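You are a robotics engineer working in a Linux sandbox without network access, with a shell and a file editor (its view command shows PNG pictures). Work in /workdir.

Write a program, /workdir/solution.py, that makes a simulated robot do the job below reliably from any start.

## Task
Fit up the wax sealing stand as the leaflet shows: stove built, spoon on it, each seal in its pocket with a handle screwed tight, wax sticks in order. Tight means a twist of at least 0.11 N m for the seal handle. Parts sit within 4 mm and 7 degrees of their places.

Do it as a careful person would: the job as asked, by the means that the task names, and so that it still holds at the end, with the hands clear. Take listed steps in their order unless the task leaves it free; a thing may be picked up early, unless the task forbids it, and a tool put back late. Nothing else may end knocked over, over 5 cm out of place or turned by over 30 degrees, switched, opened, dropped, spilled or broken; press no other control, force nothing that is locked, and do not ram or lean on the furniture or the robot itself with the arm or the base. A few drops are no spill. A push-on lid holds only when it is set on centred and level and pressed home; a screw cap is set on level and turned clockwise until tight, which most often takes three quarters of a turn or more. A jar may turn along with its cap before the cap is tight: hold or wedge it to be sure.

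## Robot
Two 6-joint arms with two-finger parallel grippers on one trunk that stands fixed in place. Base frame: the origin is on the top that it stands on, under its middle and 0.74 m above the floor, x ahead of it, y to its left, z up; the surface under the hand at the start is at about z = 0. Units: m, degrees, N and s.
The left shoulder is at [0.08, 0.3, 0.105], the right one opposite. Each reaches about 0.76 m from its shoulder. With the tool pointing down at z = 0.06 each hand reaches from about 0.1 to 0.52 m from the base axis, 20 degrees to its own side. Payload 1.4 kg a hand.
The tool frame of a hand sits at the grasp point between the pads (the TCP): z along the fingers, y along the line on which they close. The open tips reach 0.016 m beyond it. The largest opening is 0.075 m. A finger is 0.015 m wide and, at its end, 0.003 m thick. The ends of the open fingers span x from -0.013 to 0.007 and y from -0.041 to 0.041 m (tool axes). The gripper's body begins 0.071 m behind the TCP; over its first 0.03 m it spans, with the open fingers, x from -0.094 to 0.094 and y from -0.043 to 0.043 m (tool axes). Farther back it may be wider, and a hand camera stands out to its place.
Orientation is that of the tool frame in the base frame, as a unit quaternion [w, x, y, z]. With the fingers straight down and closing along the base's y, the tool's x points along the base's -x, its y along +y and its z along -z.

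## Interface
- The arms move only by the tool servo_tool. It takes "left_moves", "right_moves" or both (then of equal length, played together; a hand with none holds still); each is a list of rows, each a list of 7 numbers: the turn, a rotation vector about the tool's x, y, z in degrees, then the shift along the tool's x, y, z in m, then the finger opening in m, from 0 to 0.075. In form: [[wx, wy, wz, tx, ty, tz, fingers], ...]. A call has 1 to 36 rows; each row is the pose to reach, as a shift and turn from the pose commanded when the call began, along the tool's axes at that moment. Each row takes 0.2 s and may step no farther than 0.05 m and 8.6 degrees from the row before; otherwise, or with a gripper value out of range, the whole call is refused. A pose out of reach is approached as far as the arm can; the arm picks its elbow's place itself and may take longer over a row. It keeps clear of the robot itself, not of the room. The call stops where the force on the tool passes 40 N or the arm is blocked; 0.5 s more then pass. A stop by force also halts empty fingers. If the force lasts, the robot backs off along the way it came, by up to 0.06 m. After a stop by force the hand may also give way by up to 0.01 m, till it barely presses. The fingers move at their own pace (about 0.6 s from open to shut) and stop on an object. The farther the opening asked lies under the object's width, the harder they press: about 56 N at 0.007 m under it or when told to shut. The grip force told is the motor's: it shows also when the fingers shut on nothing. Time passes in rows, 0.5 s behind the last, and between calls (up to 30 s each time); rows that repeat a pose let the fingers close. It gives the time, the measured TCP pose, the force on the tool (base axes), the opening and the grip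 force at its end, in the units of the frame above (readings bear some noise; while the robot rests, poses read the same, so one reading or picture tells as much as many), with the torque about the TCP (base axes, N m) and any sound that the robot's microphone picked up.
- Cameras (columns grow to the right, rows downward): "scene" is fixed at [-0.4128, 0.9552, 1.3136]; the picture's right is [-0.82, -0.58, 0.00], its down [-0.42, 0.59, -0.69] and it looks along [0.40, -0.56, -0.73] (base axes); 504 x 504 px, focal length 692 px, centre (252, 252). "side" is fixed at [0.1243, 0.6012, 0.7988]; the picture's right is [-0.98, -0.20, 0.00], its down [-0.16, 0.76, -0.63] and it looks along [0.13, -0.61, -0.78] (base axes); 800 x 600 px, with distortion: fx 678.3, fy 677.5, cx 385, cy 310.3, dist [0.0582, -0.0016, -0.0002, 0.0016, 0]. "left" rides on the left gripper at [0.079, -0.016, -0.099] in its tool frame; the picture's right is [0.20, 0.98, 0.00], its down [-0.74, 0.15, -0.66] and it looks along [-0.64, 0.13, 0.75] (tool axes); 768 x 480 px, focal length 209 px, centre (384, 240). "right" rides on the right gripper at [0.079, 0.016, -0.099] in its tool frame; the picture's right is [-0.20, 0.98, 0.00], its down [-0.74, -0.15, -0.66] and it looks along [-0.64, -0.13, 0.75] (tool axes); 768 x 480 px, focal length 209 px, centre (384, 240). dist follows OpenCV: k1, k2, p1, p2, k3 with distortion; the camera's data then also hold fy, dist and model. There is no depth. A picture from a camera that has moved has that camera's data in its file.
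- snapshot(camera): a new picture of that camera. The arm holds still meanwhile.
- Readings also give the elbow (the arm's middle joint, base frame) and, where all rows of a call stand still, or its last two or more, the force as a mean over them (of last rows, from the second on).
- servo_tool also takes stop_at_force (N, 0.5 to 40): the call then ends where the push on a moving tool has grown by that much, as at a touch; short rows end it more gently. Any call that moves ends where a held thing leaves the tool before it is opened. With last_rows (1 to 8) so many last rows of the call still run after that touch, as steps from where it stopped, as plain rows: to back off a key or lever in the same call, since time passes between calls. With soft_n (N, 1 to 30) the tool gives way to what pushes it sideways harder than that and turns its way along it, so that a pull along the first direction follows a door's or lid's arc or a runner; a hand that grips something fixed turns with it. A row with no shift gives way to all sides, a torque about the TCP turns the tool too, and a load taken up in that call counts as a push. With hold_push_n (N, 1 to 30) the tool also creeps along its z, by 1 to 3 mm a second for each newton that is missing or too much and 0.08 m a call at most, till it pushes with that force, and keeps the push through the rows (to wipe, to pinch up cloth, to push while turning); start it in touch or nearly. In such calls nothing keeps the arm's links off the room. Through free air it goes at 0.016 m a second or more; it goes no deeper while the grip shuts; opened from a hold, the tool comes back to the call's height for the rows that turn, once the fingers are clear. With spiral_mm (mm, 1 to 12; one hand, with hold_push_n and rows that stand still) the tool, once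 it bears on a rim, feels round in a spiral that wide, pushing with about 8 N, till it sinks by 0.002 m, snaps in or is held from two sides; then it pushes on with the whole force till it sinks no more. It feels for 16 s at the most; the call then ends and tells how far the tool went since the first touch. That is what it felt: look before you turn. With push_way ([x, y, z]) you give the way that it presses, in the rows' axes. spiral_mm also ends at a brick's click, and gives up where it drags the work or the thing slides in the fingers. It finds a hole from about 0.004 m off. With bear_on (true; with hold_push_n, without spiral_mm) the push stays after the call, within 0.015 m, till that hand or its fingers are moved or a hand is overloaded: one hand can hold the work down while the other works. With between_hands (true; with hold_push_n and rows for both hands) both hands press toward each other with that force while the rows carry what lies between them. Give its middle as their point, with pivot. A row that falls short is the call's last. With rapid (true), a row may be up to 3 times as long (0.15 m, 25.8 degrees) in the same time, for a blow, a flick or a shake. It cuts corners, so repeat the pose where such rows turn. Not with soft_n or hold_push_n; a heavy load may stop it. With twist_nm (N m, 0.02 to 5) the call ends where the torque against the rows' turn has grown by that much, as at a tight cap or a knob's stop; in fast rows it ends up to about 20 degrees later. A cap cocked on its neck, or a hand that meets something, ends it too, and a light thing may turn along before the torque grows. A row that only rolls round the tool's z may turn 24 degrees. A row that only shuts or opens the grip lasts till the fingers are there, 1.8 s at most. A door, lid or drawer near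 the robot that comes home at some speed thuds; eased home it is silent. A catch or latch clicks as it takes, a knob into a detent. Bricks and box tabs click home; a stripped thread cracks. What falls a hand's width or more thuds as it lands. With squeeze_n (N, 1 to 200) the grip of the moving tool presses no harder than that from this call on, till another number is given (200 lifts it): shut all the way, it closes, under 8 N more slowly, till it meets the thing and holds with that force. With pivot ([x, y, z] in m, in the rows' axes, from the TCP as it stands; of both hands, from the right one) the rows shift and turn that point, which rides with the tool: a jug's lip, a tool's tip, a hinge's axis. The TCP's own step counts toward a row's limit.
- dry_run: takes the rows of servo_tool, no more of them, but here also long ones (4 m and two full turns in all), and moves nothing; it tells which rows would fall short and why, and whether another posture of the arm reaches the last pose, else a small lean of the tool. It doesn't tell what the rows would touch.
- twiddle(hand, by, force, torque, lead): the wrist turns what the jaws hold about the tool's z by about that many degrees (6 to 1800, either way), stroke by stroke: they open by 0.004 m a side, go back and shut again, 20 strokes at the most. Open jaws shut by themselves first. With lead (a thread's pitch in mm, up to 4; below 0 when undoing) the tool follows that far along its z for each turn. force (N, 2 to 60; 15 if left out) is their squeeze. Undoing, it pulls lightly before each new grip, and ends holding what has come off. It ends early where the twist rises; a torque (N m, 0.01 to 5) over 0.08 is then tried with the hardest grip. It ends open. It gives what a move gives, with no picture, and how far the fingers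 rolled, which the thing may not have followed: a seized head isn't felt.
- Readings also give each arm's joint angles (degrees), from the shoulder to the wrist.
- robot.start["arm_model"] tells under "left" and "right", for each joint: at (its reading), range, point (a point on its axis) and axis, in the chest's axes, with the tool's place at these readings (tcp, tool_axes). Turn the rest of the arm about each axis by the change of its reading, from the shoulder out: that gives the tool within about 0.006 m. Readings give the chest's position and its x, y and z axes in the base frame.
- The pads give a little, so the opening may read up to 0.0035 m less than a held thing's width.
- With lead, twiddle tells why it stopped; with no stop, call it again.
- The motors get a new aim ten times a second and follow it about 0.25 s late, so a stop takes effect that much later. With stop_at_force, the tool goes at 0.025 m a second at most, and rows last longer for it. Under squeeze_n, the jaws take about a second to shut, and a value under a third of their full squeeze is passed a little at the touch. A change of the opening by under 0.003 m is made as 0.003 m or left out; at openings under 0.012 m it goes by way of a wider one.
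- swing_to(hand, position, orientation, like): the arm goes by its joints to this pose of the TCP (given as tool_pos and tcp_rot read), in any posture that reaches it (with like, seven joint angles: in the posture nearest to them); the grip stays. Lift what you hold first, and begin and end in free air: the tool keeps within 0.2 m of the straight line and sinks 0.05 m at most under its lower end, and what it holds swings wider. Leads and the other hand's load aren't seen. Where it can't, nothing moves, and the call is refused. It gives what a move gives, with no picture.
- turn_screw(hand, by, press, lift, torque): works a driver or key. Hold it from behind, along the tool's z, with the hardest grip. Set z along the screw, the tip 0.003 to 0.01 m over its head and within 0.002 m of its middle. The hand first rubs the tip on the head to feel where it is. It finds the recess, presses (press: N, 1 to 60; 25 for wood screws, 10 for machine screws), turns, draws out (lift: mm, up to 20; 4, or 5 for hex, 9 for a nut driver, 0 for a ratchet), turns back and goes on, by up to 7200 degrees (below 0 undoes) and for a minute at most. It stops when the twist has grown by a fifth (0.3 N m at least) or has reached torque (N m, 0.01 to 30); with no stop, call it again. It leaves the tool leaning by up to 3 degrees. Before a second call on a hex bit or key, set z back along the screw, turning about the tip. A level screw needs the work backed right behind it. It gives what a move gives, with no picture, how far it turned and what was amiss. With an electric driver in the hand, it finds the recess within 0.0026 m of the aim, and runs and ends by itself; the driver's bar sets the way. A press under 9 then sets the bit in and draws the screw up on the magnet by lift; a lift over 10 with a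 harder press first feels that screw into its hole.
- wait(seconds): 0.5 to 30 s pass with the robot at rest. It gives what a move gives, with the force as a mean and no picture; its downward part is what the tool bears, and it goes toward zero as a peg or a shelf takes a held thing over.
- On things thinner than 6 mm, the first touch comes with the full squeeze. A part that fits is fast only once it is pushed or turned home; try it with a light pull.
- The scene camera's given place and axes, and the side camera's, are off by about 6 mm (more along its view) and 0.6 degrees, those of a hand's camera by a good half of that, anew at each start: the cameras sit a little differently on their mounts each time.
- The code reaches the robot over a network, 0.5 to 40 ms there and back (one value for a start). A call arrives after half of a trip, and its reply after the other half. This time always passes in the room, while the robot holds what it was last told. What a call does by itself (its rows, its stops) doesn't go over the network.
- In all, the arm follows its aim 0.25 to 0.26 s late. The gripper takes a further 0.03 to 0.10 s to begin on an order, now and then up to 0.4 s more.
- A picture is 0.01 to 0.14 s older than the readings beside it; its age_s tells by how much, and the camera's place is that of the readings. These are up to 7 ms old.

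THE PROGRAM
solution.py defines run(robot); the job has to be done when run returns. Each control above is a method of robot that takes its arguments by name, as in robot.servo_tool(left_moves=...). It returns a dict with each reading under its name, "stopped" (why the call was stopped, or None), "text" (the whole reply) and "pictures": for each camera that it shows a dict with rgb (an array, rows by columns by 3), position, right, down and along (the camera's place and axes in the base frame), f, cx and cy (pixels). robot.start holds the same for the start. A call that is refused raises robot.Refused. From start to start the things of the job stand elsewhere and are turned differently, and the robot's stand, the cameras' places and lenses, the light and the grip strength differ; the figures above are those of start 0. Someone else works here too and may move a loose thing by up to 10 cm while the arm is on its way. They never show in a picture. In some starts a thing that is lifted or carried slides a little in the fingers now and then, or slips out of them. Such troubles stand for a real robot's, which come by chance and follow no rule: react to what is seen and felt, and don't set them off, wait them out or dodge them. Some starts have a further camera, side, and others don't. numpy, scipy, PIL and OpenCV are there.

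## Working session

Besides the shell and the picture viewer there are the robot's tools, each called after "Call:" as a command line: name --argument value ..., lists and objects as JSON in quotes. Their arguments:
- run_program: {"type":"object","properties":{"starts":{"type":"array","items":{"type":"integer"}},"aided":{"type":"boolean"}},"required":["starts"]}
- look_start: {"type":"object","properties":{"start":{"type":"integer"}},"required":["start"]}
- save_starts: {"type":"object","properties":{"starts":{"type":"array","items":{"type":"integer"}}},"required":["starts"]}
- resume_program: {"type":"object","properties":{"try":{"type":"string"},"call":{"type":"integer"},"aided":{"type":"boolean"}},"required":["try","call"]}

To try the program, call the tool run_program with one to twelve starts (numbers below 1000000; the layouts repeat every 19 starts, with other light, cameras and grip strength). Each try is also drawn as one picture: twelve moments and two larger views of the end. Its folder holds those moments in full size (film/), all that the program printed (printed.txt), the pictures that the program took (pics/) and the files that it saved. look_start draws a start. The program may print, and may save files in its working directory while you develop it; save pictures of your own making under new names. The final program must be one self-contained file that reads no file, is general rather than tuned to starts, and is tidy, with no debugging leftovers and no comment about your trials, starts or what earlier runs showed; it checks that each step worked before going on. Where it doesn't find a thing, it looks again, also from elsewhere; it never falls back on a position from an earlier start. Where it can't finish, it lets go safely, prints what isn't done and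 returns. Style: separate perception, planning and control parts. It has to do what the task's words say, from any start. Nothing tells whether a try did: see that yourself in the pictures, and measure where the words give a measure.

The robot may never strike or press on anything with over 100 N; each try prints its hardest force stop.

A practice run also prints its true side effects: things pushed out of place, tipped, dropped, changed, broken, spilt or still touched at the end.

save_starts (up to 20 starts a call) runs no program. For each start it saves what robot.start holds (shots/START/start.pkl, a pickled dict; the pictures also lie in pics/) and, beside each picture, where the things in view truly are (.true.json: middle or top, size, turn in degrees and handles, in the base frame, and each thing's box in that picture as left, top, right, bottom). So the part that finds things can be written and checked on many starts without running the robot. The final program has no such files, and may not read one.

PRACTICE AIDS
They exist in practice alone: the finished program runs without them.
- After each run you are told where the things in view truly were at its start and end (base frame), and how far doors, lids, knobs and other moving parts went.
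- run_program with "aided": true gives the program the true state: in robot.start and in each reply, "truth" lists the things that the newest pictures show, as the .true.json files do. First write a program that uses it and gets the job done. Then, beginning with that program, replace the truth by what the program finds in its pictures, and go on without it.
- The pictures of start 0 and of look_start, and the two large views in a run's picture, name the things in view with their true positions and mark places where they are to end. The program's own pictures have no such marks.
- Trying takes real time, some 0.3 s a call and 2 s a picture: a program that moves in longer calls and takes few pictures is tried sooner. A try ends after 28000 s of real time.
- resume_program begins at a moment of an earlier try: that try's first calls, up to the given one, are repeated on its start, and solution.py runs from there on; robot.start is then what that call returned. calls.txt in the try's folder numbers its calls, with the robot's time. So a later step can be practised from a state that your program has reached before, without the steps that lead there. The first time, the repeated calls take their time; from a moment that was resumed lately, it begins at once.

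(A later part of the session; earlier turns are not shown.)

```bash
cd /workdir && cat src/35_scene.py src/37_find.py
```

```text
class Scene:
    """Where everything is believed to be."""

    def __init__(self):
        self.landmarks = Landmarks()
        self.leaflet = leaflet_shape(LEAFLET_WIDTH + 2 * LEAFLET_PLAY), np.eye(4)
        self.robot = frame(np.r_[-STAND_AHEAD, 0])
        self.unseen = [(UNSEEN_SHAPE, np.eye(4))]
        # Parts that are sought together are found in this order, the plainest first.
        self.parts = [Part(kind) for kind in (*STICKS.values(), *[LEG] * 3, *[HANDLE] * 3, SPOON, PLATE, *SEALS.values(), TEA_LIGHT)]

    @property
    def stand(self):
        return level_frame(*self.landmarks.stand)

    def pose(self, part):
        return self.stand @ part.pose if part.seat else part.pose

    def lose(self, part, last):
        part.pose, part.seat, part.last, part.tight = None, None, last, False

    def occupant(self, seat):
        return next((part for part in self.parts if part.seat is seat), None)

    def covered(self, part):
        return any(other.seat and part.seat in other.seat.covers for other in self.parts)

    def accept(self, part, seat):
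        """Count a loose part as seated if it is where a seat would have it."""
        exact = None if part.pose is None else seat.snapped(inv(self.stand) @ part.pose)
        if exact is not None:
            part.pose, part.doubt, part.seat = exact, seat.doubt, seat
        return exact is not None

    def loose(self, without=()):
        """The shapes and poses of the parts that lie or sit somewhere."""
        return [(part.kind.shape, self.pose(part)) for part in self.parts if part.pose is not None and part not in without]

    def bodies(self, without=()):
        """Everything to keep clear of, with the lost parts where they were last."""
        lost = [(part.kind.shape, part.last) for part in self.parts if part.last is not None]
        return [(BOARD_SHAPE, np.eye(4)), (STAND_SHAPE, self.stand), (ROBOT_SHAPE, self.robot),
                (SURROUNDS_SHAPE, np.eye(4)), self.leaflet] + self.unseen + lost + self.loose(without)

    def ground(self, margin):
        """Points just over the open ground, up to a margin around the board."""
        xs, ys = (np.arange(low - margin, high + margin + 1e-3, 0.04) for low, high in zip(BOARD[2], BOARD[0]))
        points = at_height(np.array(list(itertools.product(xs, ys))), 0)
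        points[:, 2] = np.maximum(self.floor(points), BOARD_TOP) + 0.005
        covered = (points[:, 0] > LEAFLET_FOOT[0] - 0.02) & (np.abs(points[:, 1]) < LEAFLET_WIDTH / 2)
        return points[~covered & (ROBOT_SHAPE.distance(carry(inv(self.robot), points)) > 0.01)]

    def floor(self, points):
        """The height of the table, the board or the stand under points."""
        on_board = ((points[..., :2] < BOARD[0]) & (points[..., :2] > BOARD[2])).all(-1)
        on_stand = (np.abs(carry(inv(self.stand), points)[..., :2]) < STAND[0]).all(-1)
        return np.where(on_stand, STAND_TOP, BOARD_TOP * on_board)

    def dropped(self, kind, poses):
        """Poses raised or lowered till the part touches the floor."""
        corners = carry(poses, kind.shape.corners[::1 + len(kind.shape.corners) // 60])
        return shifted(poses, (self.floor(corners) - corners[..., 2]).max(-1)[..., None] * Z)

    def screens(self, pose, without=()):
        """What may hide something at a pose from the camera."""
        near = [body for body in self.loose(without) if np.linalg.norm(body[1][:3, 3] - pose[:3, 3]) < 0.13]
        return [(FITTINGS_SHAPE, np.eye(4)), (STAND_SHAPE, self.stand)] + near

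    def examine(self, kind, pose, covariance, pictures, without=()):
        """Fit a part that is supposed to be at a pose."""
        views = [(picture, picture.pose) for picture in pictures]
        return fit_shape(kind.shape, pose, covariance, views, self.screens(pose, without))

    def track(self, part, pictures):
        """Refine a part's pose by pictures; it is lost if they belie it, or if it has left its seat."""
        kind, pose, seat = part.kind, self.pose(part), part.seat
        fit = self.examine(kind, pose, part.doubt, sharpest(pictures, kind, pose), [part])
        log('    track', kind.name, fmt(gap(kind.aligned(fit.pose, pose), pose)), fit.count, '%.2f' % fit.support)
        if fit.count >= 20:
            part.pose, part.seat = kind.aligned(fit.pose, pose), None
            if fit.support < BORNE_OUT or seat and not self.accept(part, seat):
                self.lose(part, pose)

    def place_leaflet(self, pictures):
        """Find how far the leaflet stands to the side, by the dark drawing near its foot."""
        shifts = np.arange(-LEAFLET_PLAY, LEAFLET_PLAY, 0.002)
        ys = shifts[:, None, None] + LEAFLET_DRAWING[:, None] + np.outer([1, -1], [-0.006, 0.006])
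        rows = LEAFLET_FOOT + np.outer(np.linspace(0.12, 0.24, 6), LEAFLET_TOP - LEAFLET_FOOT)
        points = (rows + np.multiply.outer(ys, Y)[..., None, :]).reshape(-1, 3)
        total, count = np.zeros((2, len(shifts), 2))
        for picture in pictures:
            pixels = picture.project(points)
            shown = picture.within(picture.free, pixels) & ~STAND_SHAPE.crosses(points, picture.pose[:3, 3])
            column, row = np.clip(pixels.round(), 0, picture.size - 1).astype(int).T
            values = np.where(shown, picture.brightness[row, column], np.nan).reshape(*ys.shape, -1)
            steps = values[:, :, 0] - values[:, :, 1]
            total, count = total + np.nansum(steps, -1), count + np.isfinite(steps).sum(-1)
        contrast = (total / (count + 3)).min(1)
        log('leaflet', shifts[contrast.argmax()], contrast.max(), np.median(contrast))
        if contrast.max() > 0.4:
            self.leaflet = leaflet_shape(LEAFLET_WIDTH + 0.015), frame(shifts[contrast.argmax()] * Y)


class Finder:
    """Finds parts in located pictures: their colours suggest poses, and their edges settle them."""

    # A point that is seen against a backdrop of some tint lies before it only above this height.
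    TOPS = np.array([{'walnut': STAND_TOP, 'beech': RACK_TOP, 'hidden': np.inf}.get(name, -np.inf) for name in TINT])

    LIKENESS = np.array([[1 if a == b else 0.4 if {a, b} in AKIN else -0.3 for a in TINT] for b in TINT])

    def __init__(self, scene, pictures):
        self.scene, self.pictures, self.draws = scene, pictures, np.random.default_rng(len(pictures))
        self.grounds = [self.empty_ground(picture) for picture in pictures]
        self.claim(scene.loose())

    def empty_ground(self, picture):
        """The tint that each pixel would have with no parts about."""
        ground = np.full(picture.hand.shape, TINT['white'], np.uint8)
        ground[picture.patch(at_height(BOARD, BOARD_TOP))] = TINT['board']
        ground[picture.patch(at_height(BOARD_LABEL, BOARD_TOP))] = TINT['white']
        ground[picture.silhouette([(FITTINGS_SHAPE, np.eye(4))]) > 0] = TINT['beech']
        ground[picture.silhouette([(STAND_SHAPE, self.scene.stand)]) > 0] = TINT['walnut']
        hidden = cv2.morphologyEx(ground, cv2.MORPH_GRADIENT, np.ones((3, 3))) | 1 - picture.free
        hidden |= picture.silhouette([(ROBOT_SHAPE, self.scene.robot), self.scene.leaflet])
        hidden[[0, -1]], hidden[:, [0, -1]] = 1, 1
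        near = picture.patch(at_height(ring(0.3) + picture.pose[:2, 3], 0)) & picture.patch(at_height(TABLE, 0))
        ground[(hidden > 0) | ~near] = TINT['hidden']
        return ground

    def claim(self, bodies):
        for picture, ground in zip(self.pictures, self.grounds):
            ground[cv2.dilate(picture.silhouette(bodies), np.ones((3, 3))) > 0] = TINT['hidden']

    def votes(self, kind, poses):
        """For each pose and spot, the sum of the pictures' votes for it, and the number of pictures that see it."""
        points, tints = carry(poses, kind.spots[:, :3]), kind.spots[:, 3].astype(int)
        total, count = np.zeros((2, *points.shape[:2]))
        for picture, ground in zip(self.pictures, self.grounds):
            near = np.linalg.norm(poses[:, :2, 3] - picture.pose[:2, 3], axis=1) < 0.33
            pixels = np.clip(picture.project(points[near]).round(), 0, picture.size - 1).astype(int)
            seen, rim, behind = (image[pixels[..., 1], pixels[..., 0]] for image in (*picture.tints, ground))
            shown = points[near, :, 2] > self.TOPS[behind]
            votes = np.where(seen == behind, -1.0 * (seen != tints), self.LIKENESS[seen, tints])
            total[near] += shown * np.where(tints == TINT['rim'], 2.0 * rim - 1, votes)
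            count[near] += shown
        return total, count

    def colour(self, kind, poses):
        """How well the colours bear out poses, from -1 to 1."""
        total, count = self.votes(kind, poses)
        return (total / (count + 0.6)).sum(1) / np.maximum((count > 0).sum(1), 0.7 * len(kind.spots))

    def suggest(self, kind, rest):
        """Poses at rest that put one of the kind's spots on a pixel of its tint."""
        poses = [np.zeros((0, 4, 4))]
        for (picture, ground), tint in itertools.product(zip(self.pictures, self.grounds), np.unique(kind.spots[:, 3])):
            marked = (picture.tints[0] == tint) & (ground != tint) & (ground != TINT['hidden'])
            _, patches, sizes, _ = cv2.connectedComponentsWithStats(marked.astype(np.uint8))
            pixels = np.argwhere(patches)
            if len(pixels):
                chances = 1 / (sizes[patches[patches > 0], cv2.CC_STAT_AREA] + 400)
                pixels = self.draws.choice(pixels, min(len(pixels), 8000 // len(self.pictures)), p=chances / chances.sum())
                yaws, tilts = self.draws.uniform(0, 2 * np.pi, len(pixels)), self.draws.normal(size=(len(pixels), 3)) ** 3
                drawn = frame(rotation=rot(tilts.clip(-4, 4) * rad([6, 6, 0])) @ spin(Z, yaws)) @ rest
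                spot = carry(drawn, self.draws.choice(kind.spots[kind.spots[:, 3] == tint, None, :3], len(pixels)))[:, 0]
                level = np.where(ground[tuple(pixels.T)] == TINT['walnut'], STAND_TOP, BOARD_TOP)
                place = picture.on_level(pixels[:, ::-1], (level + spot[:, 2])[:, None])
                poses.append(self.scene.dropped(kind, shifted(drawn, place - spot)))
        return np.concatenate(poses)

    def polish(self, kind, poses):
        """Shake poses, keeping for each what the colours like best."""
        for size in (1, 0.7, 0.35) if len(poses) else ():
            steps = size * self.draws.normal(size=(60, len(poses), 6)) * np.r_[0.004, 0.004, 0, rad([9, 9, 12])]
            steps[0], steps[:30, :, 3:5] = 0, 0
            middles = carry(poses, kind.middle)
            tries = frame(middles + steps[..., :3], rot(steps[..., 3:])) @ frame(-middles) @ poses
            tries = self.scene.dropped(kind, tries.reshape(-1, 4, 4))
            scores = (self.colour(kind, tries) - 0.15 * kind.lean(tries)).reshape(steps.shape[:2])
            poses = tries.reshape(-1, len(poses), 4, 4)[scores.argmax(0), np.arange(len(poses))]
        return poses

    def best(self, kind, poses, count, least):
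        """The poses that the colours like best, no two of them alike."""
        scores, chosen = self.colour(kind, poses), []
        middles = carry(poses, kind.middle)
        while len(chosen) < count and scores.max(initial=-1) > least:
            chosen.append(scores.argmax())
            scores[np.linalg.norm(middles - middles[chosen[-1]], axis=1) < 0.012] = -1
        return poses[chosen]

    def levelled(self, kind, pose):
        """The rest on level ground that is nearest to a pose."""
        up = pose[:3, :3] @ kind.nearest_up(pose)
        return self.scene.dropped(kind, turned(pose, turn_between(up, Z), carry(pose, kind.middle)))

    def shaken(self, kind, pose):
        turn = pose[:3, :3] @ (self.draws.normal(size=3) * np.minimum(0.006 / kind.reach, rad(20)))
        return shifted(turned(pose, turn, carry(pose, kind.middle)), self.draws.normal(size=3) * [0.002, 0.002, 0.001])

    def fit_loose(self, kind, pose):
        """Settle a rough pose by the edges: at rest on level ground, unless it fits clearly better tilted or aloft."""
        def fit_resting(guess):
            guess = self.levelled(kind, guess)
            return self.scene.examine(kind, guess, kind.doubt(guess, [0.003, 0.003, 0.0004], [0.5, 0.5, 6]), pictures)

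        def fit_free(guess):
            return self.scene.examine(kind, guess, kind.doubt(guess, [0.003, 0.003, 0.002], [8] * 3), pictures)

        pictures, support = sharpest(self.pictures, kind, pose), attrgetter('support')
        level = fit_resting(pose)
        for k in range(10):
            if 0.04 * (k - 2) < level.support < 0.72 - 0.015 * k:
                level = max(level, fit_resting(self.shaken(kind, (pose, level.pose)[k % 2])), key=support)
        best = max(level, fit_free(pose), key=support)
        for k in range(36):
            if min(0.025 * (k - 4), 0.36) < best.support < 0.7 - 0.004 * k:
                best = max(best, fit_free(self.shaken(kind, (pose, best.pose, level.pose, best.pose)[k % 4])), key=support)
        level = max(level, fit_resting(best.pose), key=support)
        aloft = abs(self.scene.dropped(kind, best.pose)[2, 3] - best.pose[2, 3]) > 0.002
        return best if best.support > level.support + 0.06 + 0.06 * aloft else level

    def fit_seated(self, seat):
        """Fit a part in a seat, unless it fits clearly better stuck above it or askew."""
        kind, pose = seat.kind, self.scene.stand @ seat.pose
        pictures = sharpest(self.pictures, kind, pose)
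        fits = [(0, self.scene.examine(kind, shifted(pose, -drop * Z), seat.doubt, pictures)) for drop in {0, seat.thread}]
        for rise in np.arange(0.004, seat.depth + 0.003, 0.003):
            stuck = shifted(pose, rise * Z)
            fits.append((0.05, self.scene.examine(kind, stuck, seat.doubt, pictures)))
            fits += [(0.1, self.scene.examine(kind, guess, kind.doubt(guess, [0.002] * 3, [6] * 3), pictures))
                     for guess in (self.shaken(kind, stuck) for _ in range(4))]
        return max(fits, key=lambda option: option[1].support - option[0])[1]

    def fits(self, kind):
        """Fits of a kind of part: in a seat or the rack, where one was last seen, then at rest anywhere."""
        lasts = [part.last for part in self.scene.parts if part.kind is kind and part.last is not None]
        for seat in SEATS:
            apart = [np.linalg.norm((last - self.scene.stand @ seat.pose)[:2, 3]) for last in lasts]
            if seat.kind is kind and not self.scene.occupant(seat) and min(apart, default=1) < 0.04:
                yield self.fit_seated(seat)
        stored = self.best(kind, kind.stores, 3, 0)
        for pose in stored:
            covariance = doubt([0.0004] * 3, [2, 2, 2], lever=0.008 * Z)
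            yield self.scene.examine(kind, pose, covariance, sharpest(self.pictures, kind, pose))
        known = self.best(kind, np.reshape([*stored, *lasts], (-1, 4, 4)), 3, 0)
        yield from (self.fit_loose(kind, pose) for pose in [*known, *self.polish(kind, known)])
        for rest in kind.rests:
            poses = self.suggest(kind, rest)
            for count in (40, 10):
                poses = self.polish(kind, self.best(kind, poses, count, -0.3))
            yield from (self.fit_loose(kind, pose) for pose in self.best(kind, poses, 4, 0.15))

    def is_usual(self, kind, pose):
        """Whether a part sits in a seat, stands in its rack, or rests in its usual way."""
        homes = [self.scene.stand @ seat.pose for seat in SEATS if seat.kind is kind] + list(kind.stores)
        return (any(kind.near(pose, home, 0.005, 5) for home in homes)
                or not kind.rack and kind.lean(pose) < rad(3) and abs((pose - kind.rests[0])[2, 2]) < 0.3)

    def likeliest(self, kind):
        """How sure the surest sighting of a part of a kind is (0 if there is none), and its fit."""
        best = (0, None)
        for fit in self.fits(kind):
            colour, usual = self.colour(kind, fit.pose[None])[0], self.is_usual(kind, fit.pose)
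            log('     ', kind.name, (carry(fit.pose, kind.middle) * 1e3).round(), fit.pose[2, :3], fit.count, '%.2f %.2f' % (fit.support, colour), usual)
            if fit.support > BORNE_OUT + 0.02 and colour > 0.25:
                best = max(best, (fit.support * np.sqrt(colour) - 0.06 * (not usual), fit), key=itemgetter(0))
            if best[0] > (0.38 if kind.rack else 0.5):
                break
        return best

    def find(self, parts):
        """Give poses to those of some lost parts that the pictures show. Parts that look alike vie for a sighting."""
        for _, group in itertools.groupby(parts, lambda part: part.kind.name.split()[-1]):
            group, sightings = list(group), {}
            while group:
                sightings = {kind: sightings.get(kind) or self.likeliest(kind) for kind in dict.fromkeys(part.kind for part in group)}
                kind, (sure, fit) = max(sightings.items(), key=lambda item: item[1][0])
                if sure <= 0:
                    break
                part = next(part for part in group if part.kind is kind)
                part.pose, part.last = kind.aligned(fit.pose, frame(rotation=spin(Z, heading(fit.pose[:3, 2]))) @ LYING), None
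                part.doubt = fit.covariance + kind.doubt(fit.pose, [0.0004, 0.0004, 0.0002], [0.2, 0.2, 1])
                group.remove(part)
                self.claim([(kind.shape, fit.pose)])
                sightings = {kind: (sure, other) for kind, (sure, other) in sightings.items()
                             if sure <= 0 or np.linalg.norm((other.pose - fit.pose)[:3, 3]) > 0.03}
```

```bash
cd /workdir && cat src/40_kin.py src/45_plan.py
```

```text
# ======================================================================================================== planning

class Kinematics:
    """One arm's joints as the robot reads them. Joint vectors hold the six moving joints, in radians."""

    MOVING = [0, 1, 3, 4, 5, 6]
    UPRIGHT = rad([0, 0, 90, 90, 90, 0])

    def __init__(self, model, chest):
        self.limits = rad(model['range'])[self.MOVING].T
        self.rest = rad(model['at'])[self.MOVING]
        self.points = np.array(model['point'])[self.MOVING] + chest
        self.axes = unit(np.array(model['axis'])[self.MOVING])
        self.tool = frame(np.add(model['tcp'], chest), Rotation.from_matrix(np.transpose(model['tool_axes'])).as_matrix())
        tool, points, axes = self.forward(self.UPRIGHT)
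        self.base, self.shoulder = points[0, :2], np.array([points[1, 0] - points[0, 0], points[1, 2]])
        self.signs = np.round([axes[0, 2], axes[4, 0], axes[5, 2]])
        forearm = points[3] - points[2]
        self.upper, self.fore = np.linalg.norm(points[2] - points[1]), np.linalg.norm(forearm)
        self.bend = np.arctan2(forearm[2], forearm[0])
        self.limits[0, 2] = max(self.limits[0, 2], self.bend + rad(10))
        self.neck = points[3, 2] - points[4, 2]
        self.wrist = carry(inv(tool), [points[5, 0], points[5, 1], points[4, 2]])
        outward = np.sign(self.base[1]) * rad(15)
        self.parked = self.inverse(tool_pose(np.r_[self.base, 0.2] + 0.23 * spin(Z, outward) @ X, outward, rad(25)))[0]
        self.other = []  # the other arm's capsules
        self.shunned, self.dislikes = np.zeros((0, 6)), np.zeros(0)  # postures that have led to trouble

    def forward(self, joints):
        """The tool's pose, and a point on and the direction of each joint's axis."""
        moved, points, axes = np.eye(4), [], []
        for point, axis, angle in zip(self.points, self.axes, (joints - self.rest).T):
            moved = moved @ frame(point, spin(axis, angle)) @ frame(-point)
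            points.append(carry(moved, point))
            axes.append(moved[..., :3, :3] @ axis)
        return moved @ self.tool, np.array(points), np.array(axes)

    def inverse(self, poses):
        """Joint vectors for tool poses (NaN beyond reach), and the frames of the wrist's middle link."""
        wrist = poses[..., :3, :3] @ self.wrist + poses[..., :3, 3]
        azimuth = heading(wrist[..., :2] - self.base)
        local = spin(Z, -azimuth) @ poses[..., :3, :3]
        pitch = np.arctan2(local[..., 0, 2], -local[..., 2, 2])
        lean = np.arcsin(np.clip(local[..., 1, 2], -1, 1))
        roll = heading((spin(X, -lean) @ spin(Y, pitch) @ local)[..., :, 0] * -1)
        out = np.linalg.norm(wrist[..., :2] - self.base, axis=-1) - self.neck * np.sin(pitch) - self.shoulder[0]
        up = wrist[..., 2] + self.neck * np.cos(pitch) - self.shoulder[1]
        shoulder, elbow = self.folded(out, up)
        joints = np.stack([self.signs[0] * azimuth, shoulder, elbow, np.pi - pitch - shoulder - elbow,
                           np.pi / 2 + self.signs[1] * lean, self.signs[2] * roll], -1)
        return joints, frame(wrist, spin(Z, azimuth) @ spin(Y, -pitch))

    def folded(self, out, up):
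        """The shoulder and elbow angles that bring the forearm's end so far out and up from the shoulder."""
        with np.errstate(invalid='ignore'):
            elbow = np.arccos((out ** 2 + up ** 2 - self.upper ** 2 - self.fore ** 2) / (2 * self.upper * self.fore))
        shoulder = np.arctan2(out, up) - np.arctan2(self.fore * np.sin(elbow), self.upper + self.fore * np.cos(elbow))
        return shoulder, elbow + self.bend

    def lifted(self, joints, rise, pull):
        """The posture with the wrist higher and nearer, and with the hand pitched alike as far as it can be."""
        angles = np.array([joints[1], joints[1] + joints[2] - self.bend])
        out, up = np.array([np.sin(angles), np.cos(angles)]) @ [self.upper, self.fore] + [-pull, rise]
        longest = max(0.97 * (self.upper + self.fore), np.hypot(out + pull, up - rise))
        shoulder, elbow = self.folded(min(out, np.sqrt(longest ** 2 - up ** 2)), up)
        wrist = min(joints[1:4].sum() - shoulder - elbow, max(joints[3], self.limits[1, 3] - rad(4)))
        return np.r_[joints[0], shoulder, elbow, wrist, joints[4:]]

    def room(self, joints):
        """How far the joint nearest to a limit is from it; negative out of reach."""
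        return np.nan_to_num(np.minimum(joints - self.limits[0], self.limits[1] - joints).min(-1), nan=-1.0)

    def capsules(self, joints):
        """The arm's links and hand, each as two ends and a radius."""
        tool, points, _ = self.forward(joints)
        hand = carry(tool, [(-0.085, 0, -0.085), (0.088, 0, -0.107), (-0.043, 0, -0.1), (0, 0, 0)])
        return [(*points[1:3], 0.05), (*points[2:4], 0.05), (points[3], hand[2], 0.06), (*hand[:2], 0.08), (*hand[2:], 0.06)]

    def elbow_room(self, joints):
        """How far the arm keeps off its own base and upper arm, the mast and the other arm."""
        tools, points, _ = self.forward(joints)
        posts = [(0 * Z, 0.06 * Z, 0.055), (0 * Z, Z, 0.04)] + self.other
        hand, radii = carry(tools, HAND_BALLS[:, :3]), HAND_BALLS[:, 3]
        own = [(np.r_[self.base, 0], np.r_[self.base, 0.07], 0.062), (points[1, ..., None, :], points[2, ..., None, :], 0.042)]
        rooms = [(off_line(hand, start, end) - radius - radii).min(-1) for start, end, radius in own + posts]
        forearm = np.linspace(points[2], points[3], 5)
        return np.min(rooms + [off_line(forearm, start, end).min(0) - radius - 0.035 for start, end, radius in posts], 0)

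    def crowding(self, joints):
        """The cost of coming near the robot's own body, or near shunned postures."""
        distances = np.linalg.norm((joints[..., None, :] - self.shunned) / rad([8, 8, 4, 8, 8, 20]), axis=-1)
        return 1.5 * np.clip(1 - self.elbow_room(joints) / 0.025, 0, None) ** 2 + np.exp(-distances ** 2) @ self.dislikes

    def shun(self, joints, dislike):
        self.shunned, self.dislikes = np.vstack([self.shunned, joints]), np.append(self.dislikes, dislike)

    def strain(self, joints):
        """How awkward a posture is: near its limits, crowded, stretched out, or with the wrist bent."""
        near = np.clip(1 - np.minimum(joints - self.limits[0], self.limits[1] - joints) / rad(20), 0, 1)
        pitch = np.pi - joints[..., 1:4].sum(-1)
        return (np.sum(near ** 2, -1) + 0.5 * np.cos(joints[..., 2] / 2) ** 2 + 0.5 * (pitch - rad(15)) ** 2
                + 0.5 * (joints[..., 4] - np.pi / 2) ** 2 + 0.05 * joints[..., 5] ** 2 + self.crowding(joints))

    def loads(self, joints):
        """The torques that the arm's own weight puts on its joints."""
        _, shoulder, elbow, wrist, lean, _ = np.moveaxis(joints, -1, 0)
        hand = 1.4 * np.sin(shoulder + elbow + wrist)
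        forearm = hand + 19 * self.fore * np.sin(shoulder + elbow - self.bend)
        upper = forearm + 31 * self.upper * np.sin(shoulder)
        return np.stack([0 * hand, upper, forearm, hand, 0.4 * np.cos(lean), 0 * hand], -1)


class Calibration:
    """A Kalman filter on how the tool's true pose in the cell follows from an arm's joint readings."""

    BASE, OFFSETS, TOOL, SAG, LOCAL = (slice(i, i + 6) for i in range(0, 30, 6))
    SPREAD = np.r_[0.08, 0.1, 0.005, rad([0.5, 1, 0.5]), rad([1, 1, 1, 1.5, 2, 3]), [0.0015] * 3, rad([0.5] * 3),
                   rad([0, 0.05, 0.1, 0.3, 0.8, 0]), [0.0007] * 3, rad([0.17] * 3)]
    PLAY = rad([0.17, 0.03, 0.03, 0.06, 0.12, 0.11])
    SIGHT = np.diag(np.r_[[0.0002] * 3, rad([0.05] * 3)] ** 2)

    def __init__(self, kinematics, stand):
        self.kinematics = kinematics
        self.state, self.covariance = np.zeros(30), np.diag(self.SPREAD ** 2)
        self.state[:2], self.state[self.SAG][3] = kinematics.base - stand, rad(0.5)

    def ends(self, state):
        """The frames before the first joint and behind the last."""
        base = nudged(np.eye(4), state[self.BASE]) @ frame(np.r_[-self.kinematics.base, 0])
        return base, nudged(np.eye(4), state[self.TOOL])

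    def predict(self, joints, slack, state=None):
        state = self.state if state is None else state
        joints = joints + state[self.OFFSETS] + state[self.SAG] * self.kinematics.loads(joints) - self.PLAY * slack
        base, tool = self.ends(state)
        return nudged(base @ self.kinematics.forward(joints)[0] @ tool, state[self.LOCAL])

    def joints_for(self, poses):
        """The readings at which the tool has these poses, play aside, and the wrist link's frames."""
        base, tool = self.ends(self.state)
        local = self.state[self.LOCAL]
        poses = frame(poses[..., :3, 3] - local[:3], rot(-local[3:]) @ poses[..., :3, :3])
        joints, links = self.kinematics.inverse(inv(base) @ poses @ inv(tool))
        joints = joints - self.state[self.OFFSETS]
        return joints - self.state[self.SAG] * self.kinematics.loads(joints), base @ links

    def travel(self, change):
        """What holds only near the last picture fades as the joints move."""
        fade = np.ones(30)
        fade[self.LOCAL] = np.exp(-np.linalg.norm(change) / rad(40) - 0.05)
        self.state = self.state * fade
        self.covariance = self.covariance * np.outer(fade, fade) + np.diag((1 - fade ** 2) * self.SPREAD ** 2)

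    def doubt_base(self, shift):
        """Allow that the board, which carries the cell frame, has been shoved."""
        self.covariance[[0, 1, 5], [0, 1, 5]] += np.square([shift, shift, shift / 0.4])

    def expect(self, joints, slack, mount):
        """The camera's expected pose, how it depends on the state, and its covariance."""
        camera = self.predict(joints, slack) @ mount
        slopes = np.array([gap(self.predict(joints, slack, self.state + step) @ mount, camera)
                           for step in 1e-5 * np.eye(30)]).T / 1e-5
        return camera, slopes, slopes @ self.covariance @ slopes.T + self.SIGHT

    def learn(self, slopes, covariance, step, information):
        """Take in a picture that moved the camera's expected pose by step, given this information on it."""
        gain = self.covariance @ slopes.T @ np.linalg.inv(covariance)
        left = np.linalg.inv(np.linalg.inv(covariance) + information)
        self.state = self.state + gain @ step
        self.covariance = self.covariance - gain @ (covariance - left) @ gain.T


class Relief:
    """The height of everything over the table, widened by a series of margins."""

    CORNER, SIZE = np.array([-0.6, -0.7]), np.array([1000, 1400])  # a pixel is a millimetre
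    MARGINS = np.array([0, 1, 2, 3, 4, 6, 9, 13, 20])

    def __init__(self, bodies):
        pieces = [carry(pose, solid.rings[k:k + 2].reshape(-1, 3)) for shape, pose in bodies
                  for solid in shape.solids for k in range(len(solid.rings) - 1)]
        heights = np.zeros(self.SIZE, np.float32)
        for piece in sorted(pieces, key=lambda piece: piece[:, 2].max()):
            hull = cv2.convexHull((16000 * (piece[:, :2] - self.CORNER)[:, ::-1]).astype(np.int32))
            cv2.fillConvexPoly(heights, hull, float(piece[:, 2].max()), shift=4)
        layers = []
        for margin in range(self.MARGINS[-1] + 1):
            if margin in self.MARGINS:
                layers.append(heights)
            heights = cv2.dilate(heights, cv2.getStructuringElement((cv2.MORPH_CROSS, cv2.MORPH_RECT)[margin % 2], (3, 3)))
        self.layers = np.stack(layers, -1)

    def clearance(self, points, drop=0.0):
        """How far each set of points, lowered by drop, is sideways from whatever is higher; negative inside things."""
        index = np.clip((1000 * (points[..., :2] - self.CORNER)).round().astype(int), 0, self.SIZE - 1)
        free = self.layers[index[..., 0], index[..., 1]] <= points[..., 2:] - drop
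        return 1e-3 * np.r_[-1, self.MARGINS][free.all(-2).sum(-1)]

    def tightness(self, tools, links, openings, drop=0.0, wanted=0.0):
        """How hemmed in the hand is: 0 with room to spare, 1 in touch."""
        fingers = np.concatenate([on_finger(FINGER, side, 0) + side * np.multiply.outer(openings, Y / 2)[..., None, :]
                                  for side in (-1, 1)], -2)
        fingers = carry(tools, fingers)
        tips = np.tile(FINGER[:, 2] > -0.005, 2)
        groups = [(fingers[:, tips], -0.0005, 0.006), (fingers[:, ~tips], 0.0, 0.009),
                  (carry(tools, HAND), 0.006, 0.02), (carry(links, WRIST), 0.01, 0.02)]
        return np.max([1 - self.clearance(points, low + drop) / max(room, wanted) for points, low, room in groups], 0).clip(0)


def backed(tools, distance):
    """Tool poses drawn back upward, in the plane of the pads."""
    closing = tools[..., :3, 1]
    return shifted(tools, distance * unit(Z - closing * closing[..., 2:]))


def rate(arm, tools, openings, relief, drop=0.0):
    """The cost of each tool pose for an arm; infinite where it is out of reach or too tight."""
    shape, tools = tools.shape[:-2], tools.reshape(-1, 4, 4)
    openings = np.broadcast_to(openings, shape).ravel()
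    joints, links = arm.calibration.joints_for(tools)
    costs = np.full(len(tools), np.inf)
    for chunk in np.array_split(np.flatnonzero(arm.kinematics.room(joints) > rad(3)), len(tools) // 500 + 1):
        tightness = relief.tightness(tools[chunk], links[chunk], openings[chunk], drop)
        strain = arm.kinematics.strain(joints[chunk])
        costs[chunk] = np.where((tightness < 0.7) & (strain < 4), 4 * tightness ** 2 + strain, np.inf)
    return costs.reshape(shape)


def joint_steps(start, end):
    count = int(np.abs((end - start) / rad([4, 4, 4, 6, 6, 7])).max()) + 1
    return np.linspace(start, end, count + 1)[1:]


def plan_route(arm, goal, opening, relief):
    """A path of joint vectors to a goal: up, across and down, high enough to pass over everything."""
    kinematics = arm.kinematics

    def cost(start, end, crossing):
        joints = np.linspace(start, end, 2 * len(joint_steps(start, end)) + 1)
        if kinematics.room(joints).min() < min(0, kinematics.room(arm.joints)):
            return np.inf
        tools = arm.calibration.predict(joints, 0)
        links, total = arm.calibration.joints_for(tools)[1], 0.015 * len(joints) + 0.3 * kinematics.crowding(joints).sum()
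        corners = carry(tools @ arm.load.pose, arm.load.part.kind.shape.corners) if arm.load else carry(tools, [0.016 * Z])
        for drop, wanted, weight in [(0.0, 0.006, 20), (0.02, 0.02, 2)][:1 + crossing]:
            tightness = relief.tightness(tools, links, opening, drop, wanted)
            total += weight * np.sum(np.maximum(tightness, 1 - relief.clearance(corners, drop) / wanted) ** 4)
        far = np.linalg.norm(tools[0, :2, 3] - tools[-1, :2, 3]) > 0.03
        return total + crossing * far * 100 * np.clip(STAND_TOP + 0.01 - corners[..., 2].min(-1), 0, None).sum()

    lifts = [(0, 0)] + [(rise, pull * rise) for rise in (0.025, 0.05, 0.09, 0.14) for pull in (0, 0.6)]
    ups, downs = ([(cost(end, top, False), top) for top in (kinematics.lifted(end, *lift) for lift in lifts)
                   if np.isfinite(top).all()] for end in (arm.joints, goal))
    best, path = np.inf, None
    for (rising, up), (sinking, down) in sorted(itertools.product(ups, downs), key=lambda pair: pair[0][0] + pair[1][0]):
        total = rising + sinking + cost(up, down, True) if rising + sinking < best else np.inf
        if total < best:
            best, path = total, np.vstack([joint_steps(arm.joints, up), joint_steps(up, down), joint_steps(down, goal)])
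    if path is None:
        raise Refusal('there is no free way for the arm')
    if best > 8: log('   route cost %.1f' % best)
    return path


HOVER, FINGER_ROOM = 0.03, 0.006


@dataclass
class Plan:
    cost: float
    arm: 'Arm'
    grasp: np.ndarray   # the tool's pose in the part
    width: float
    target: np.ndarray  # the part's pose at the end


def rate_grasps(arm, tools, widths, relief, hover=HOVER):
    """The cost of gripping or letting go at tool poses, with the way in from above."""
    above = arm.calibration.joints_for(backed(tools, hover))[0]
    usable = (arm.kinematics.room(above) > rad(2)) & (np.abs(tools[..., 2, 1]) < 0.7)
    costs = np.where(usable, 3 * tools[..., 2, 1] ** 2, np.inf)
    costs[usable] += rate(arm, tools[usable], np.broadcast_to(widths, usable.shape)[usable] + 2 * FINGER_ROOM, relief)
    costs[np.isfinite(costs)] += arm.kinematics.strain(above[np.isfinite(costs)])
    return costs


def plan_move(arms, kind, pose, targets, relief):
    """The best arm, grasp and target to take a part from its pose to one of the targets; None if there is none."""
    plans = []
    for arm in arms:
        taking = rate_grasps(arm, pose @ kind.grasps.tools, kind.grasps.widths, relief) + kind.grasps.costs
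        grasps, taking = kind.grasps[np.isfinite(taking)], taking[np.isfinite(taking)]
        costs = taking + rate_grasps(arm, targets[:, None] @ grasps.tools, grasps.widths, relief)
        if np.isfinite(costs).any():
            target, k = np.unravel_index(costs.argmin(), costs.shape)
            plans.append(Plan(costs.min(), arm, grasps.tools[k], grasps.widths[k], targets[target]))
    return min(plans, key=lambda plan: plan.cost, default=None)


def free_places(kind, rests, relief):
    """Poses on free spots of the board, for a part that rests in one of some ways."""
    spots = frame([(x, y, BOARD_TOP) for x in np.arange(-0.18, 0.07, 0.04) for y in np.arange(-0.34, 0.35, 0.04)])
    places = (spots[:, None, None] @ turns(12)[:, None] @ rests).reshape(-1, 4, 4)
    corners = carry(places, kind.shape.corners) * [1, 1, 0]
    on_board = ((corners[..., :2] < BOARD[0]) & (corners[..., :2] > BOARD[2])).all((1, 2))
    return places[on_board & (relief.clearance(corners + 0.012 * Z) >= 0.02)]


def plan_aside(arm, relief):
    """A pose near by at which the held part can be put down, resting as usual if it can."""
    kind, grasp = arm.load.part.kind, inv(arm.load.pose)
    for rest in kind.rests:
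        upward = (rest @ kind.symmetry @ grasp)[:, 2]
        places = free_places(kind, rest @ kind.symmetry[[np.argmin(np.abs(upward[:, 1]) + upward[:, 2])]], relief)
        costs = rate_grasps(arm, places @ grasp, arm.opening, relief) + 3 * np.linalg.norm((places - arm.held)[:, :2, 3], axis=1)
        if np.isfinite(costs).any():
            return places[costs.argmin()]
    raise Trouble(f'there is no place to put the {kind.name} down')


def plan_staging(arms, kind, pose, targets, relief):
    """A move to a free spot on the board from which the part can go to a target; None if there is none."""
    spots = free_places(kind, kind.rests[:1], relief)
    onward = np.full(len(spots), np.inf)
    for arm in arms:
        setting = rate_grasps(arm, targets[:, None] @ kind.grasps.tools, kind.grasps.widths, relief).min(0)
        upward = (kind.rests[0] @ kind.grasps.tools)[:, 2, 2] < -0.5
        grasps, setting = kind.grasps[np.isfinite(setting) & upward], setting[np.isfinite(setting) & upward]
        taking = rate_grasps(arm, spots[:, None] @ grasps.tools, grasps.widths, relief)
        onward = np.minimum(onward, (taking + setting + grasps.costs).min(1, initial=np.inf))
    order = np.argsort(onward)[:np.isfinite(onward).sum()]
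    for count in (20, 100, 500):
        places = (spots[order[:count], None] @ kind.symmetry).reshape(-1, 4, 4)
        plan = plan_move(arms, kind, pose, places, relief) if len(places) else None
        if plan:
            return plan
    return None


def plan_lead(arm, seat, target, relief):
    """The direction in which the held part is best slid into its seat."""
    leads = carry(frame(rotation=(arm.scene.stand @ seat.pose)[:3, :3]), spin(Z, rad(seat.leads))[:, :, 0])
    tools = np.array([feeling_pose(target, seat, lead, 0, 0, 1) for lead in leads]) @ inv(arm.load.pose)
    costs = rate(arm, np.stack([tools, shifted(tools, 0.012 * Z)]), arm.opening, relief).sum(0)
    return leads[np.argsort(costs)[:max(1, np.isfinite(costs).sum())]]


def feeling_pose(target, seat, lead, ahead, height, lean):
    """The part's pose at the mouth of its seat: ahead along the lead, at a height, and at a share of its tilt."""
    mouth = target[:3, 3] + (seat.depth + height) * Z + ahead * lead
    return frame(mouth, rot(np.cross(Z, lead) * seat.tilt * lean) @ target[:3, :3])


def camera_stations(arm):
    """Tool poses all over an arm's side of the table."""
    grid = itertools.product(rad(np.arange(-90, 91, 15)), np.arange(0.12, 0.45, 0.06), (0.06, 0.1, 0.15),
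                             rad(np.arange(-100, 101, 25)), rad([-15, 0, 15, 30]))
    azimuths, radii, heights, rolls, pitches = np.transpose(list(grid))
    places = np.c_[arm.calibration.state[:2] + radii[:, None] * spin(Z, azimuths)[:, :2, 0], heights]
    return tool_pose(places, azimuths, pitches) @ frame(rotation=spin(Z, rolls))


def plan_side_views(arm, holder, relief):
    """Tool poses from which an arm sees the part in the holder's hand along the closing line, the best first."""
    tools, middle = camera_stations(arm), carry(holder.held, holder.load.part.kind.middle)
    eyes, pixels = carry(tools, arm.mount[:3, 3]), arm.blank.project(middle[None], tools @ arm.mount)[:, 0]
    balls = HAND_BALLS[HAND_BALLS[:, 3] > 0.01]
    hidden = (off_line(carry(holder.tool, balls[:, :3]), middle, eyes[:, None]) < balls[:, 3] + 0.01).any(1)
    merits = np.abs(unit(eyes - middle) @ holder.tool[:3, 1]) / np.linalg.norm(eyes - middle, axis=1)
    usable = (merits > 1.5) & ~hidden & arm.blank.within(cv2.erode(arm.blank.free, np.ones((91, 91)), borderValue=0), pixels)
    tools, merits = tools[usable], merits[usable] - 0.5 * rate(arm, tools[usable], FULL_OPENING, relief, 0.025)
    merits[~(arm.kinematics.elbow_room(arm.calibration.joints_for(tools)[0]) > 0.02)] = -np.inf
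    return tools[np.argsort(-merits)[:np.isfinite(merits).sum()]]


class Lookouts:
    """The tool poses from which the arms can take pictures, and which of some points each would show."""

    def __init__(self, arms, points, distance, relief):
        self.points, self.distance, columns = points, distance, []
        for arm in arms:
            tools = camera_stations(arm)
            tools = tools[(np.linalg.norm(tools[:, None, :2, 3] - points[:, :2], axis=2) < 0.15).any(1)]
            costs = rate(arm, tools, FULL_OPENING, relief, 0.025)
            tools, costs = tools[np.isfinite(costs)], costs[np.isfinite(costs)]
            columns.append((np.full(len(tools), arm), tools, costs, arm.calibration.joints_for(tools)[0],
                            carry(tools, arm.mount[:3, 3]), arm.blank.shows(points, distance, tools @ arm.mount)))
        self.arms, self.tools, self.costs, self.joints, self.eyes, self.fresh = (np.concatenate(c) for c in zip(*columns))
        self.counts = np.zeros(len(points))

    def note(self, picture):
        """Count what a picture shows; from about the same side it need not be seen again."""
        shown = np.flatnonzero(picture.shows(self.points, self.distance))
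        self.counts[shown] += 1
        apart = angle_between(self.eyes[:, None] - self.points[shown], picture.pose[:3, 3] - self.points[shown])
        self.fresh[:, shown] &= apart > rad(17)

    def next(self, arm, times, least):
        """The arm and pose that show the most of what is not yet seen so many times, for the least effort."""
        gains = self.fresh @ np.clip(times - self.counts, 0, None)
        effort = 1 + self.costs + np.where(self.arms == arm, np.abs(self.joints - arm.joints).max(1), 6)
        if gains.max(initial=0) < least:
            return None
        best = np.argmax(np.where(gains >= least, gains / effort, 0))
        self.fresh[best] = False
        return self.arms[best], self.tools[best]


STROKE_STEPS = 48  # to a full turn


def plan_strokes(arms, axis, relief):
    """The arm and the longest clockwise arc of tool poses around a handle that stands at the pose axis."""
    best = (0, None, None)
    grasps = pinches(raised(0.055), 0.026, 0.008, 0.004, (10, 20, 30, 40))
    for arm, grasp in itertools.product(arms, grasps.tools):
        back = heading(arm.calibration.state[:2] - axis[:2, 3]) - heading(axis[:3, 0])
        tools = axis @ turns(STROKE_STEPS, back)[::-1] @ grasp
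        costs = rate_grasps(arm, tools, 0.026, relief, 0.02)
        for first, count in itertools.product(range(STROKE_STEPS), range(5, 22)):
            arc = np.arange(first, min(first + count, STROKE_STEPS))
            merit = len(arc) - 3 * costs[arc].mean()
            if best[1] is None and np.isfinite(merit) or merit > best[0] and best[1]:
                best = (merit, arm, inv(axis) @ tools[arc])
    return best[1:]
```

```bash
cd /workdir && cat src/60_arm.py src/80_job.py
```

```text
# ========================================================================================================= control

@dataclass
class Load:
    part: Part
    pose: np.ndarray   # in the tool, by the last picture
    known: np.ndarray  # the same, as gripped or as last seen from the side
    opening: float
    doubtful: bool = False  # it may have slid


def between(start, end, step, turn):
    """Poses on the straight way from start to end, the end included."""
    change = gap(end, start)
    count = int(max(np.linalg.norm(change[:3]) / step, np.linalg.norm(change[3:]) / turn)) + 1
    return [nudged(start, change * k / count) for k in range(1, count + 1)]


class Arm:
    """One arm: it moves the tool to true poses in the cell, and calibrates itself with each picture."""

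    # The joints are springs toward their aims, with a friction that grows with their load.
    STIFFNESS, FRICTION, LOAD_FRICTION = np.array([80, 80, 80, 10, 10, 10]), [0.35, 0.27, 0.33, 0.05, 0.08, 0.07], 0.165
    DAMPING = np.array([0, 0, 0, 0.8, 0.8, 0.8])  # in rows: how much longer the wrist takes to follow
    LONGEST_ROW, WIDEST_ROW, MOST_ROWS, CALMING_ROWS = 0.048, rad(8.3), 36, 3

    def __init__(self, robot, side, scene):
        self.robot, self.side, self.scene = robot, side, scene
        start = robot.start
        self.kinematics = Kinematics(start['arm_model'][side], start['chest position'])
        self.calibration = Calibration(self.kinematics, STAND_AHEAD)
        self.joints, self.slack = self.kinematics.rest, np.zeros(6)
        self.read(start)
        self.aim, self.bias, self.fingers = self.joints, np.zeros(6), FULL_OPENING
        axes = np.transpose([start['pictures'][side][key] for key in ('right', 'down', 'along')])
        self.mount = frame([0.0789, 0.016 if side == 'right' else -0.016, -0.0991],
                           rot(rotvec(self.kinematics.tool[:3, :3].T @ axes)))
        self.picture, self.blank, self.load = None, None, None

    # ---- readings

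    def read(self, reply):
        turn = Rotation.from_quat(np.roll(reply[self.side + '_tcp_rot'], -1)).as_matrix()
        joints = self.kinematics.inverse(frame(reply[self.side + '_tool_pos'], turn))[0]
        self.calibration.travel(joints - self.joints)
        self.joints = joints
        self.opening, self.force, self.moment = (np.array(reply[f'{self.side}_{key}'])
                                                 for key in ('opening', 'force', 'moment'))

    @property
    def tool(self):
        return self.calibration.predict(self.joints, self.slack)

    @property
    def held(self):
        """The pose of the part in the hand."""
        return self.tool @ self.load.pose

    # ---- pictures

    def snap(self):
        return Picture(self.robot.snapshot(camera=self.side)['pictures'][self.side], self.mount, self.opening)

    def look(self, picture=None):
        """Take a picture, find where it was taken from, and learn from that."""
        picture = picture or self.snap()
        guess, slopes, covariance = self.calibration.expect(self.joints, self.slack, self.mount)
        bodies = self.scene.loose() + ([(self.load.part.kind.shape, self.held)] if self.load else [])
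        found = self.scene.landmarks.locate(picture, guess, covariance, bodies)
        if found:
            self.calibration.learn(slopes, covariance, *found)
        picture.located, picture.pose = bool(found), nudged(guess, found[0]) if found else guess
        self.picture = picture
        return picture

    def find_stand(self):
        """Tie the arm to the cell by a first picture of the stand."""
        picture = self.blank = self.snap()
        self.mount = picture.mount = fit_mount([picture], self.mount)
        guess, slopes, covariance = self.calibration.expect(self.joints, self.slack, self.mount)
        pose, agreement = Landmarks.search(picture, guess, np.sqrt(np.diag(covariance)))
        if agreement < 0.8:
            return False
        information = np.diag(np.r_[[0.005] * 3, rad([1.2] * 3)] ** -2)
        step = np.linalg.solve(np.linalg.inv(covariance) + information, information @ gap(pose, guess))
        self.calibration.learn(slopes, covariance, step, information)
        return self.look(picture).located

    # ---- motion

    def lag(self, joints, torques=0):
        """How far a moving joint trails its aim."""
        return (self.FRICTION + self.LOAD_FRICTION * np.abs(self.kinematics.loads(joints) - torques)) / self.STIFFNESS

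    def path_of(self, tools):
        path = self.calibration.joints_for(tools)[0]
        if self.kinematics.room(path).min() < 0:
            raise Refusal('a pose is out of reach')
        return path

    def aims_for(self, start, path, torques):
        """Aims that lead the joints along a path and exert torques, in spite of friction, play and damping."""
        aims, at = [], start
        path, torques = (np.concatenate([values, [values[-1]] * self.CALMING_ROWS]) for values in (path, torques))
        speeds = np.gradient(np.vstack([start, path]), axis=0)[1:]
        for joints, speed, torque in zip(path, speeds, torques):
            moving = np.abs(joints - at) > rad(0.08)
            self.slack, at = np.where(moving, np.sign(joints - at), self.slack), np.where(moving, joints, at)
            lead = (self.lag(joints, torque) + self.calibration.PLAY) * self.slack + self.DAMPING * speed
            aims.append(at + lead + torque / self.STIFFNESS + self.bias)
        return aims

    def send(self, aims, **options):
        """Play joint aims as rows; returns the reply of the last call."""
        poses, steps = [self.kinematics.forward(self.aim)[0]], [self.aim]
        for aim in aims:
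            count = len(between(poses[-1], self.kinematics.forward(aim)[0], 0.9 * self.LONGEST_ROW, 0.9 * self.WIDEST_ROW))
            for step in np.linspace(steps[-1], aim, count + 1)[1:]:
                steps.append(step)
                poses.append(self.kinematics.forward(step)[0])
        for first in range(0, len(poses) - 1, self.MOST_ROWS):
            rows = inv(poses[first]) @ np.array(poses[first + 1:first + 1 + self.MOST_ROWS])
            rows = np.c_[deg(rotvec(rows[:, :3, :3])), rows[:, :3, 3], np.full(len(rows), self.fingers)]
            moves, postures = {self.side + '_moves': rows.tolist()}, np.array(steps[first + 1:first + 1 + len(rows)])
            try:
                self.rehearse(moves, postures)
                reply = self.robot.servo_tool(**moves, **options)
            except self.robot.Refused as refusal:
                raise Refusal(str(refusal)) from refusal
            self.read(reply)
            self.aim = postures[-1]
            if reply['stopped'] or 'out of reach' in reply['text']:
                self.aim = self.joints + self.bias + (0 if reply['stopped'] else self.lag(self.joints) * self.slack)
                log('  STOP', reply['stopped'], self.opening, self.force)
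                raise Trouble(reply['stopped'] or 'the arm fell short of a pose')
        return reply

    def rehearse(self, moves, postures):
        """Ask the robot beforehand about rows that come near its body or a joint's end."""
        if self.kinematics.elbow_room(postures).min() < 0.04 or self.kinematics.room(postures).min() < rad(2):
            short = re.search(r'fall short: row (\d+)', self.robot.dry_run(**moves)['text'])
            if short:
                self.kinematics.shun(postures[int(short[1]) - 1], 5)
                log('  refused', deg(self.kinematics.shunned[-1]), self.kinematics.elbow_room(self.kinematics.shunned[-1]))
                raise Refusal('the robot would be in its own way')

    def follow(self, path):
        """Move through free air along joint vectors, easing into the last."""
        start = self.joints - self.calibration.PLAY * self.slack
        before = path[-2] if len(path) > 1 else start
        path = np.vstack([path[:-1], before + np.outer([0.7, 1.0], path[-1] - before)])
        reply = self.send(self.aims_for(start, path, 0 * path))
        surplus = self.aim - self.joints - self.lag(self.joints) * self.slack - self.bias
        self.bias = self.bias + np.where(np.abs(self.joints - start) > rad(0.4), 0.6, 0.3) * surplus.clip(-0.02, 0.02)
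        return reply

    def line(self, *poses, step=0.02, turn=rad(5)):
        """Move the tool in straight lines through poses."""
        way = [self.tool]
        for pose in poses:
            way += between(way[-1], pose, step, turn)
        return self.follow(self.path_of(np.array(way[1:])))

    def travel(self, tool):
        """Move to a tool pose over whatever stands in the way."""
        return self.follow(plan_route(self, self.path_of(tool), self.fingers, Relief(self.scene.bodies())))

    def settle(self, goal, tolerance):
        """Bring the tool to the pose that goal() gives, by eye; returns how far it is off."""
        for _ in range(3):
            self.line(goal())
            self.look()
            miss = np.linalg.norm(gap(self.tool, goal())[:3])
            if miss < tolerance:
                break
        return miss

    def press(self, stroke, point):
        """Move in touch. The stroke lists tool poses, each with the force to exert at a point of the tool."""
        poses, forces = (np.array(column) for column in zip(*stroke))
        path = self.path_of(poses)
        tools, points, axes = self.kinematics.forward(path)
        torques = np.sum(np.cross(axes, carry(tools, point) - points) * forces, -1).T
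        return self.send(self.aims_for(path[0], path[1:], torques[1:]))

    def grip(self, opening, squeeze=200):
        self.fingers = float(np.clip(opening, 0, FULL_OPENING))
        return self.send([self.aim], squeeze_n=squeeze)


# ================================================================================================= the job's steps

class Job:
    MOST_FAILURES = 8  # at one seat

    def __init__(self, robot):
        self.scene = Scene()
        self.worker = Worker(robot, self.scene)
        self.upset = None  # where trouble came up that is not yet cleared
        self.failures = Counter()

    def is_done(self, seat):
        part = self.scene.occupant(seat)
        return part is not None and (part.tight or not seat.thread)

    def next_seat(self):
        return next((seat for seat in SEATS if not self.is_done(seat) and self.failures[seat] < self.MOST_FAILURES
                     and all(map(self.scene.occupant, seat.covers))), None)

    def take_stock(self):
        pictures = self.worker.survey(self.scene.ground(0.05), 0.31, 1, self.worker.get_bearings(), 3)
        self.scene.place_leaflet(pictures)
        Finder(self.scene, pictures).find(self.scene.parts)
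        log('stock', [(p.kind.name, p.pose is not None and (carry(p.pose, p.kind.middle) * 1e3).round(), p.pose is not None and true_at(p, self.scene)) for p in self.scene.parts])
        self.worker.seek(self.scene.parts)
        self.scene.unseen = []

    def at_hand(self, kind):
        """The loose parts of a kind; they are sought if none is known."""
        parts = [part for part in self.scene.parts if part.kind is kind and not part.seat]
        if all(part.pose is None for part in parts):
            self.worker.seek(parts)
        if all(part.pose is None for part in parts):
            raise Impasse(f'no {kind.name} is to be found')
        return [part for part in parts if part.pose is not None]

    def plan(self, seat):
        """The part that goes to a seat most easily, and the plan for it; one is staged first if none can go."""
        kind, arms = seat.kind, self.worker.arms
        for _ in range(3):
            targets = self.scene.stand @ seat.pose @ kind.symmetry
            reliefs = {part: Relief(self.scene.bodies([part])) for part in self.at_hand(kind)}
            for planner in plan_move, plan_staging:
                plans = [(part, planner(arms, kind, part.pose, targets, relief)) for part, relief in reliefs.items()]
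                part, plan = min(plans, key=lambda option: option[1].cost if option[1] else np.inf)
                if plan:
                    break
            else:
                break
            if planner is plan_move:
                return part, plan
            log(' staging', part.kind.name, plan.arm.side, plan.target[:3, 3] * 1e3)
            self.worker.pick(part, plan)
            self.worker.set_down(plan.arm, plan.target)
        self.worker.review(reliefs)
        raise Impasse(f'there is no way to take the {kind.name} to its place')

    def fill(self, seat):
        """Bring a loose part to a seat, and screw it down if the seat has a thread."""
        if not self.scene.occupant(seat) and not any(self.scene.accept(part, seat) for part in self.at_hand(seat.kind)):
            part, plan = self.plan(seat)
            log(part.kind.name, plan.arm.side, '%.2f' % plan.cost, deg(plan.arm.path_of(np.array([part.pose, plan.target]) @ plan.grasp)).round().tolist(), 't', now(self))
            turn = inv(self.scene.stand @ seat.pose) @ plan.target
            self.worker.pick(part, plan)
            self.worker.place(plan.arm, seat, turn)
        if not self.is_done(seat):
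            self.worker.tighten(self.scene.occupant(seat))

    def attempt(self, action, *arguments):
        """Try an action, after clearing up any earlier trouble; returns the trouble that it ran into, if any."""
        try:
            if self.upset is not None:
                self.worker.recover(self.upset)
                self.upset = None
            action(*arguments)
        except Trouble as trouble:
            print(f'Trouble: {trouble}.')
            log('TROUBLE', trouble, 't', now(self), where())
            dev_cap(self)
            arm = self.worker.arms[0]
            arm.kinematics.shun(arm.joints, 0.3)
            self.upset = arm.tool[:3, 3] if self.upset is None else self.upset
            return trouble

    def build(self):
        """Fill the seats; then inspect the stand, and do again what is amiss."""
        for _ in range(3):
            while seat := self.next_seat():
                if trouble := self.attempt(self.fill, seat):
                    self.failures[seat] += 3 if isinstance(trouble, Impasse) else 1
            log('inspect', now(self))
            if not self.attempt(self.worker.review, self.scene.parts) and not self.next_seat():
                break

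    def do(self):
        try:
            self.take_stock()
        except Trouble as trouble:
            print(f'Trouble: {trouble}.')
        else:
            self.build()
        for _ in range(3):
            if not self.attempt(self.worker.withdraw):
                break
        undone = [seat.kind.name for seat in SEATS if not self.is_done(seat)]
        print(f'Not done: {", ".join(undone)}.' if undone else 'The stand is fitted up.')
        log('END', undone, now(self))


def run(robot):
    Job(robot).do()
```

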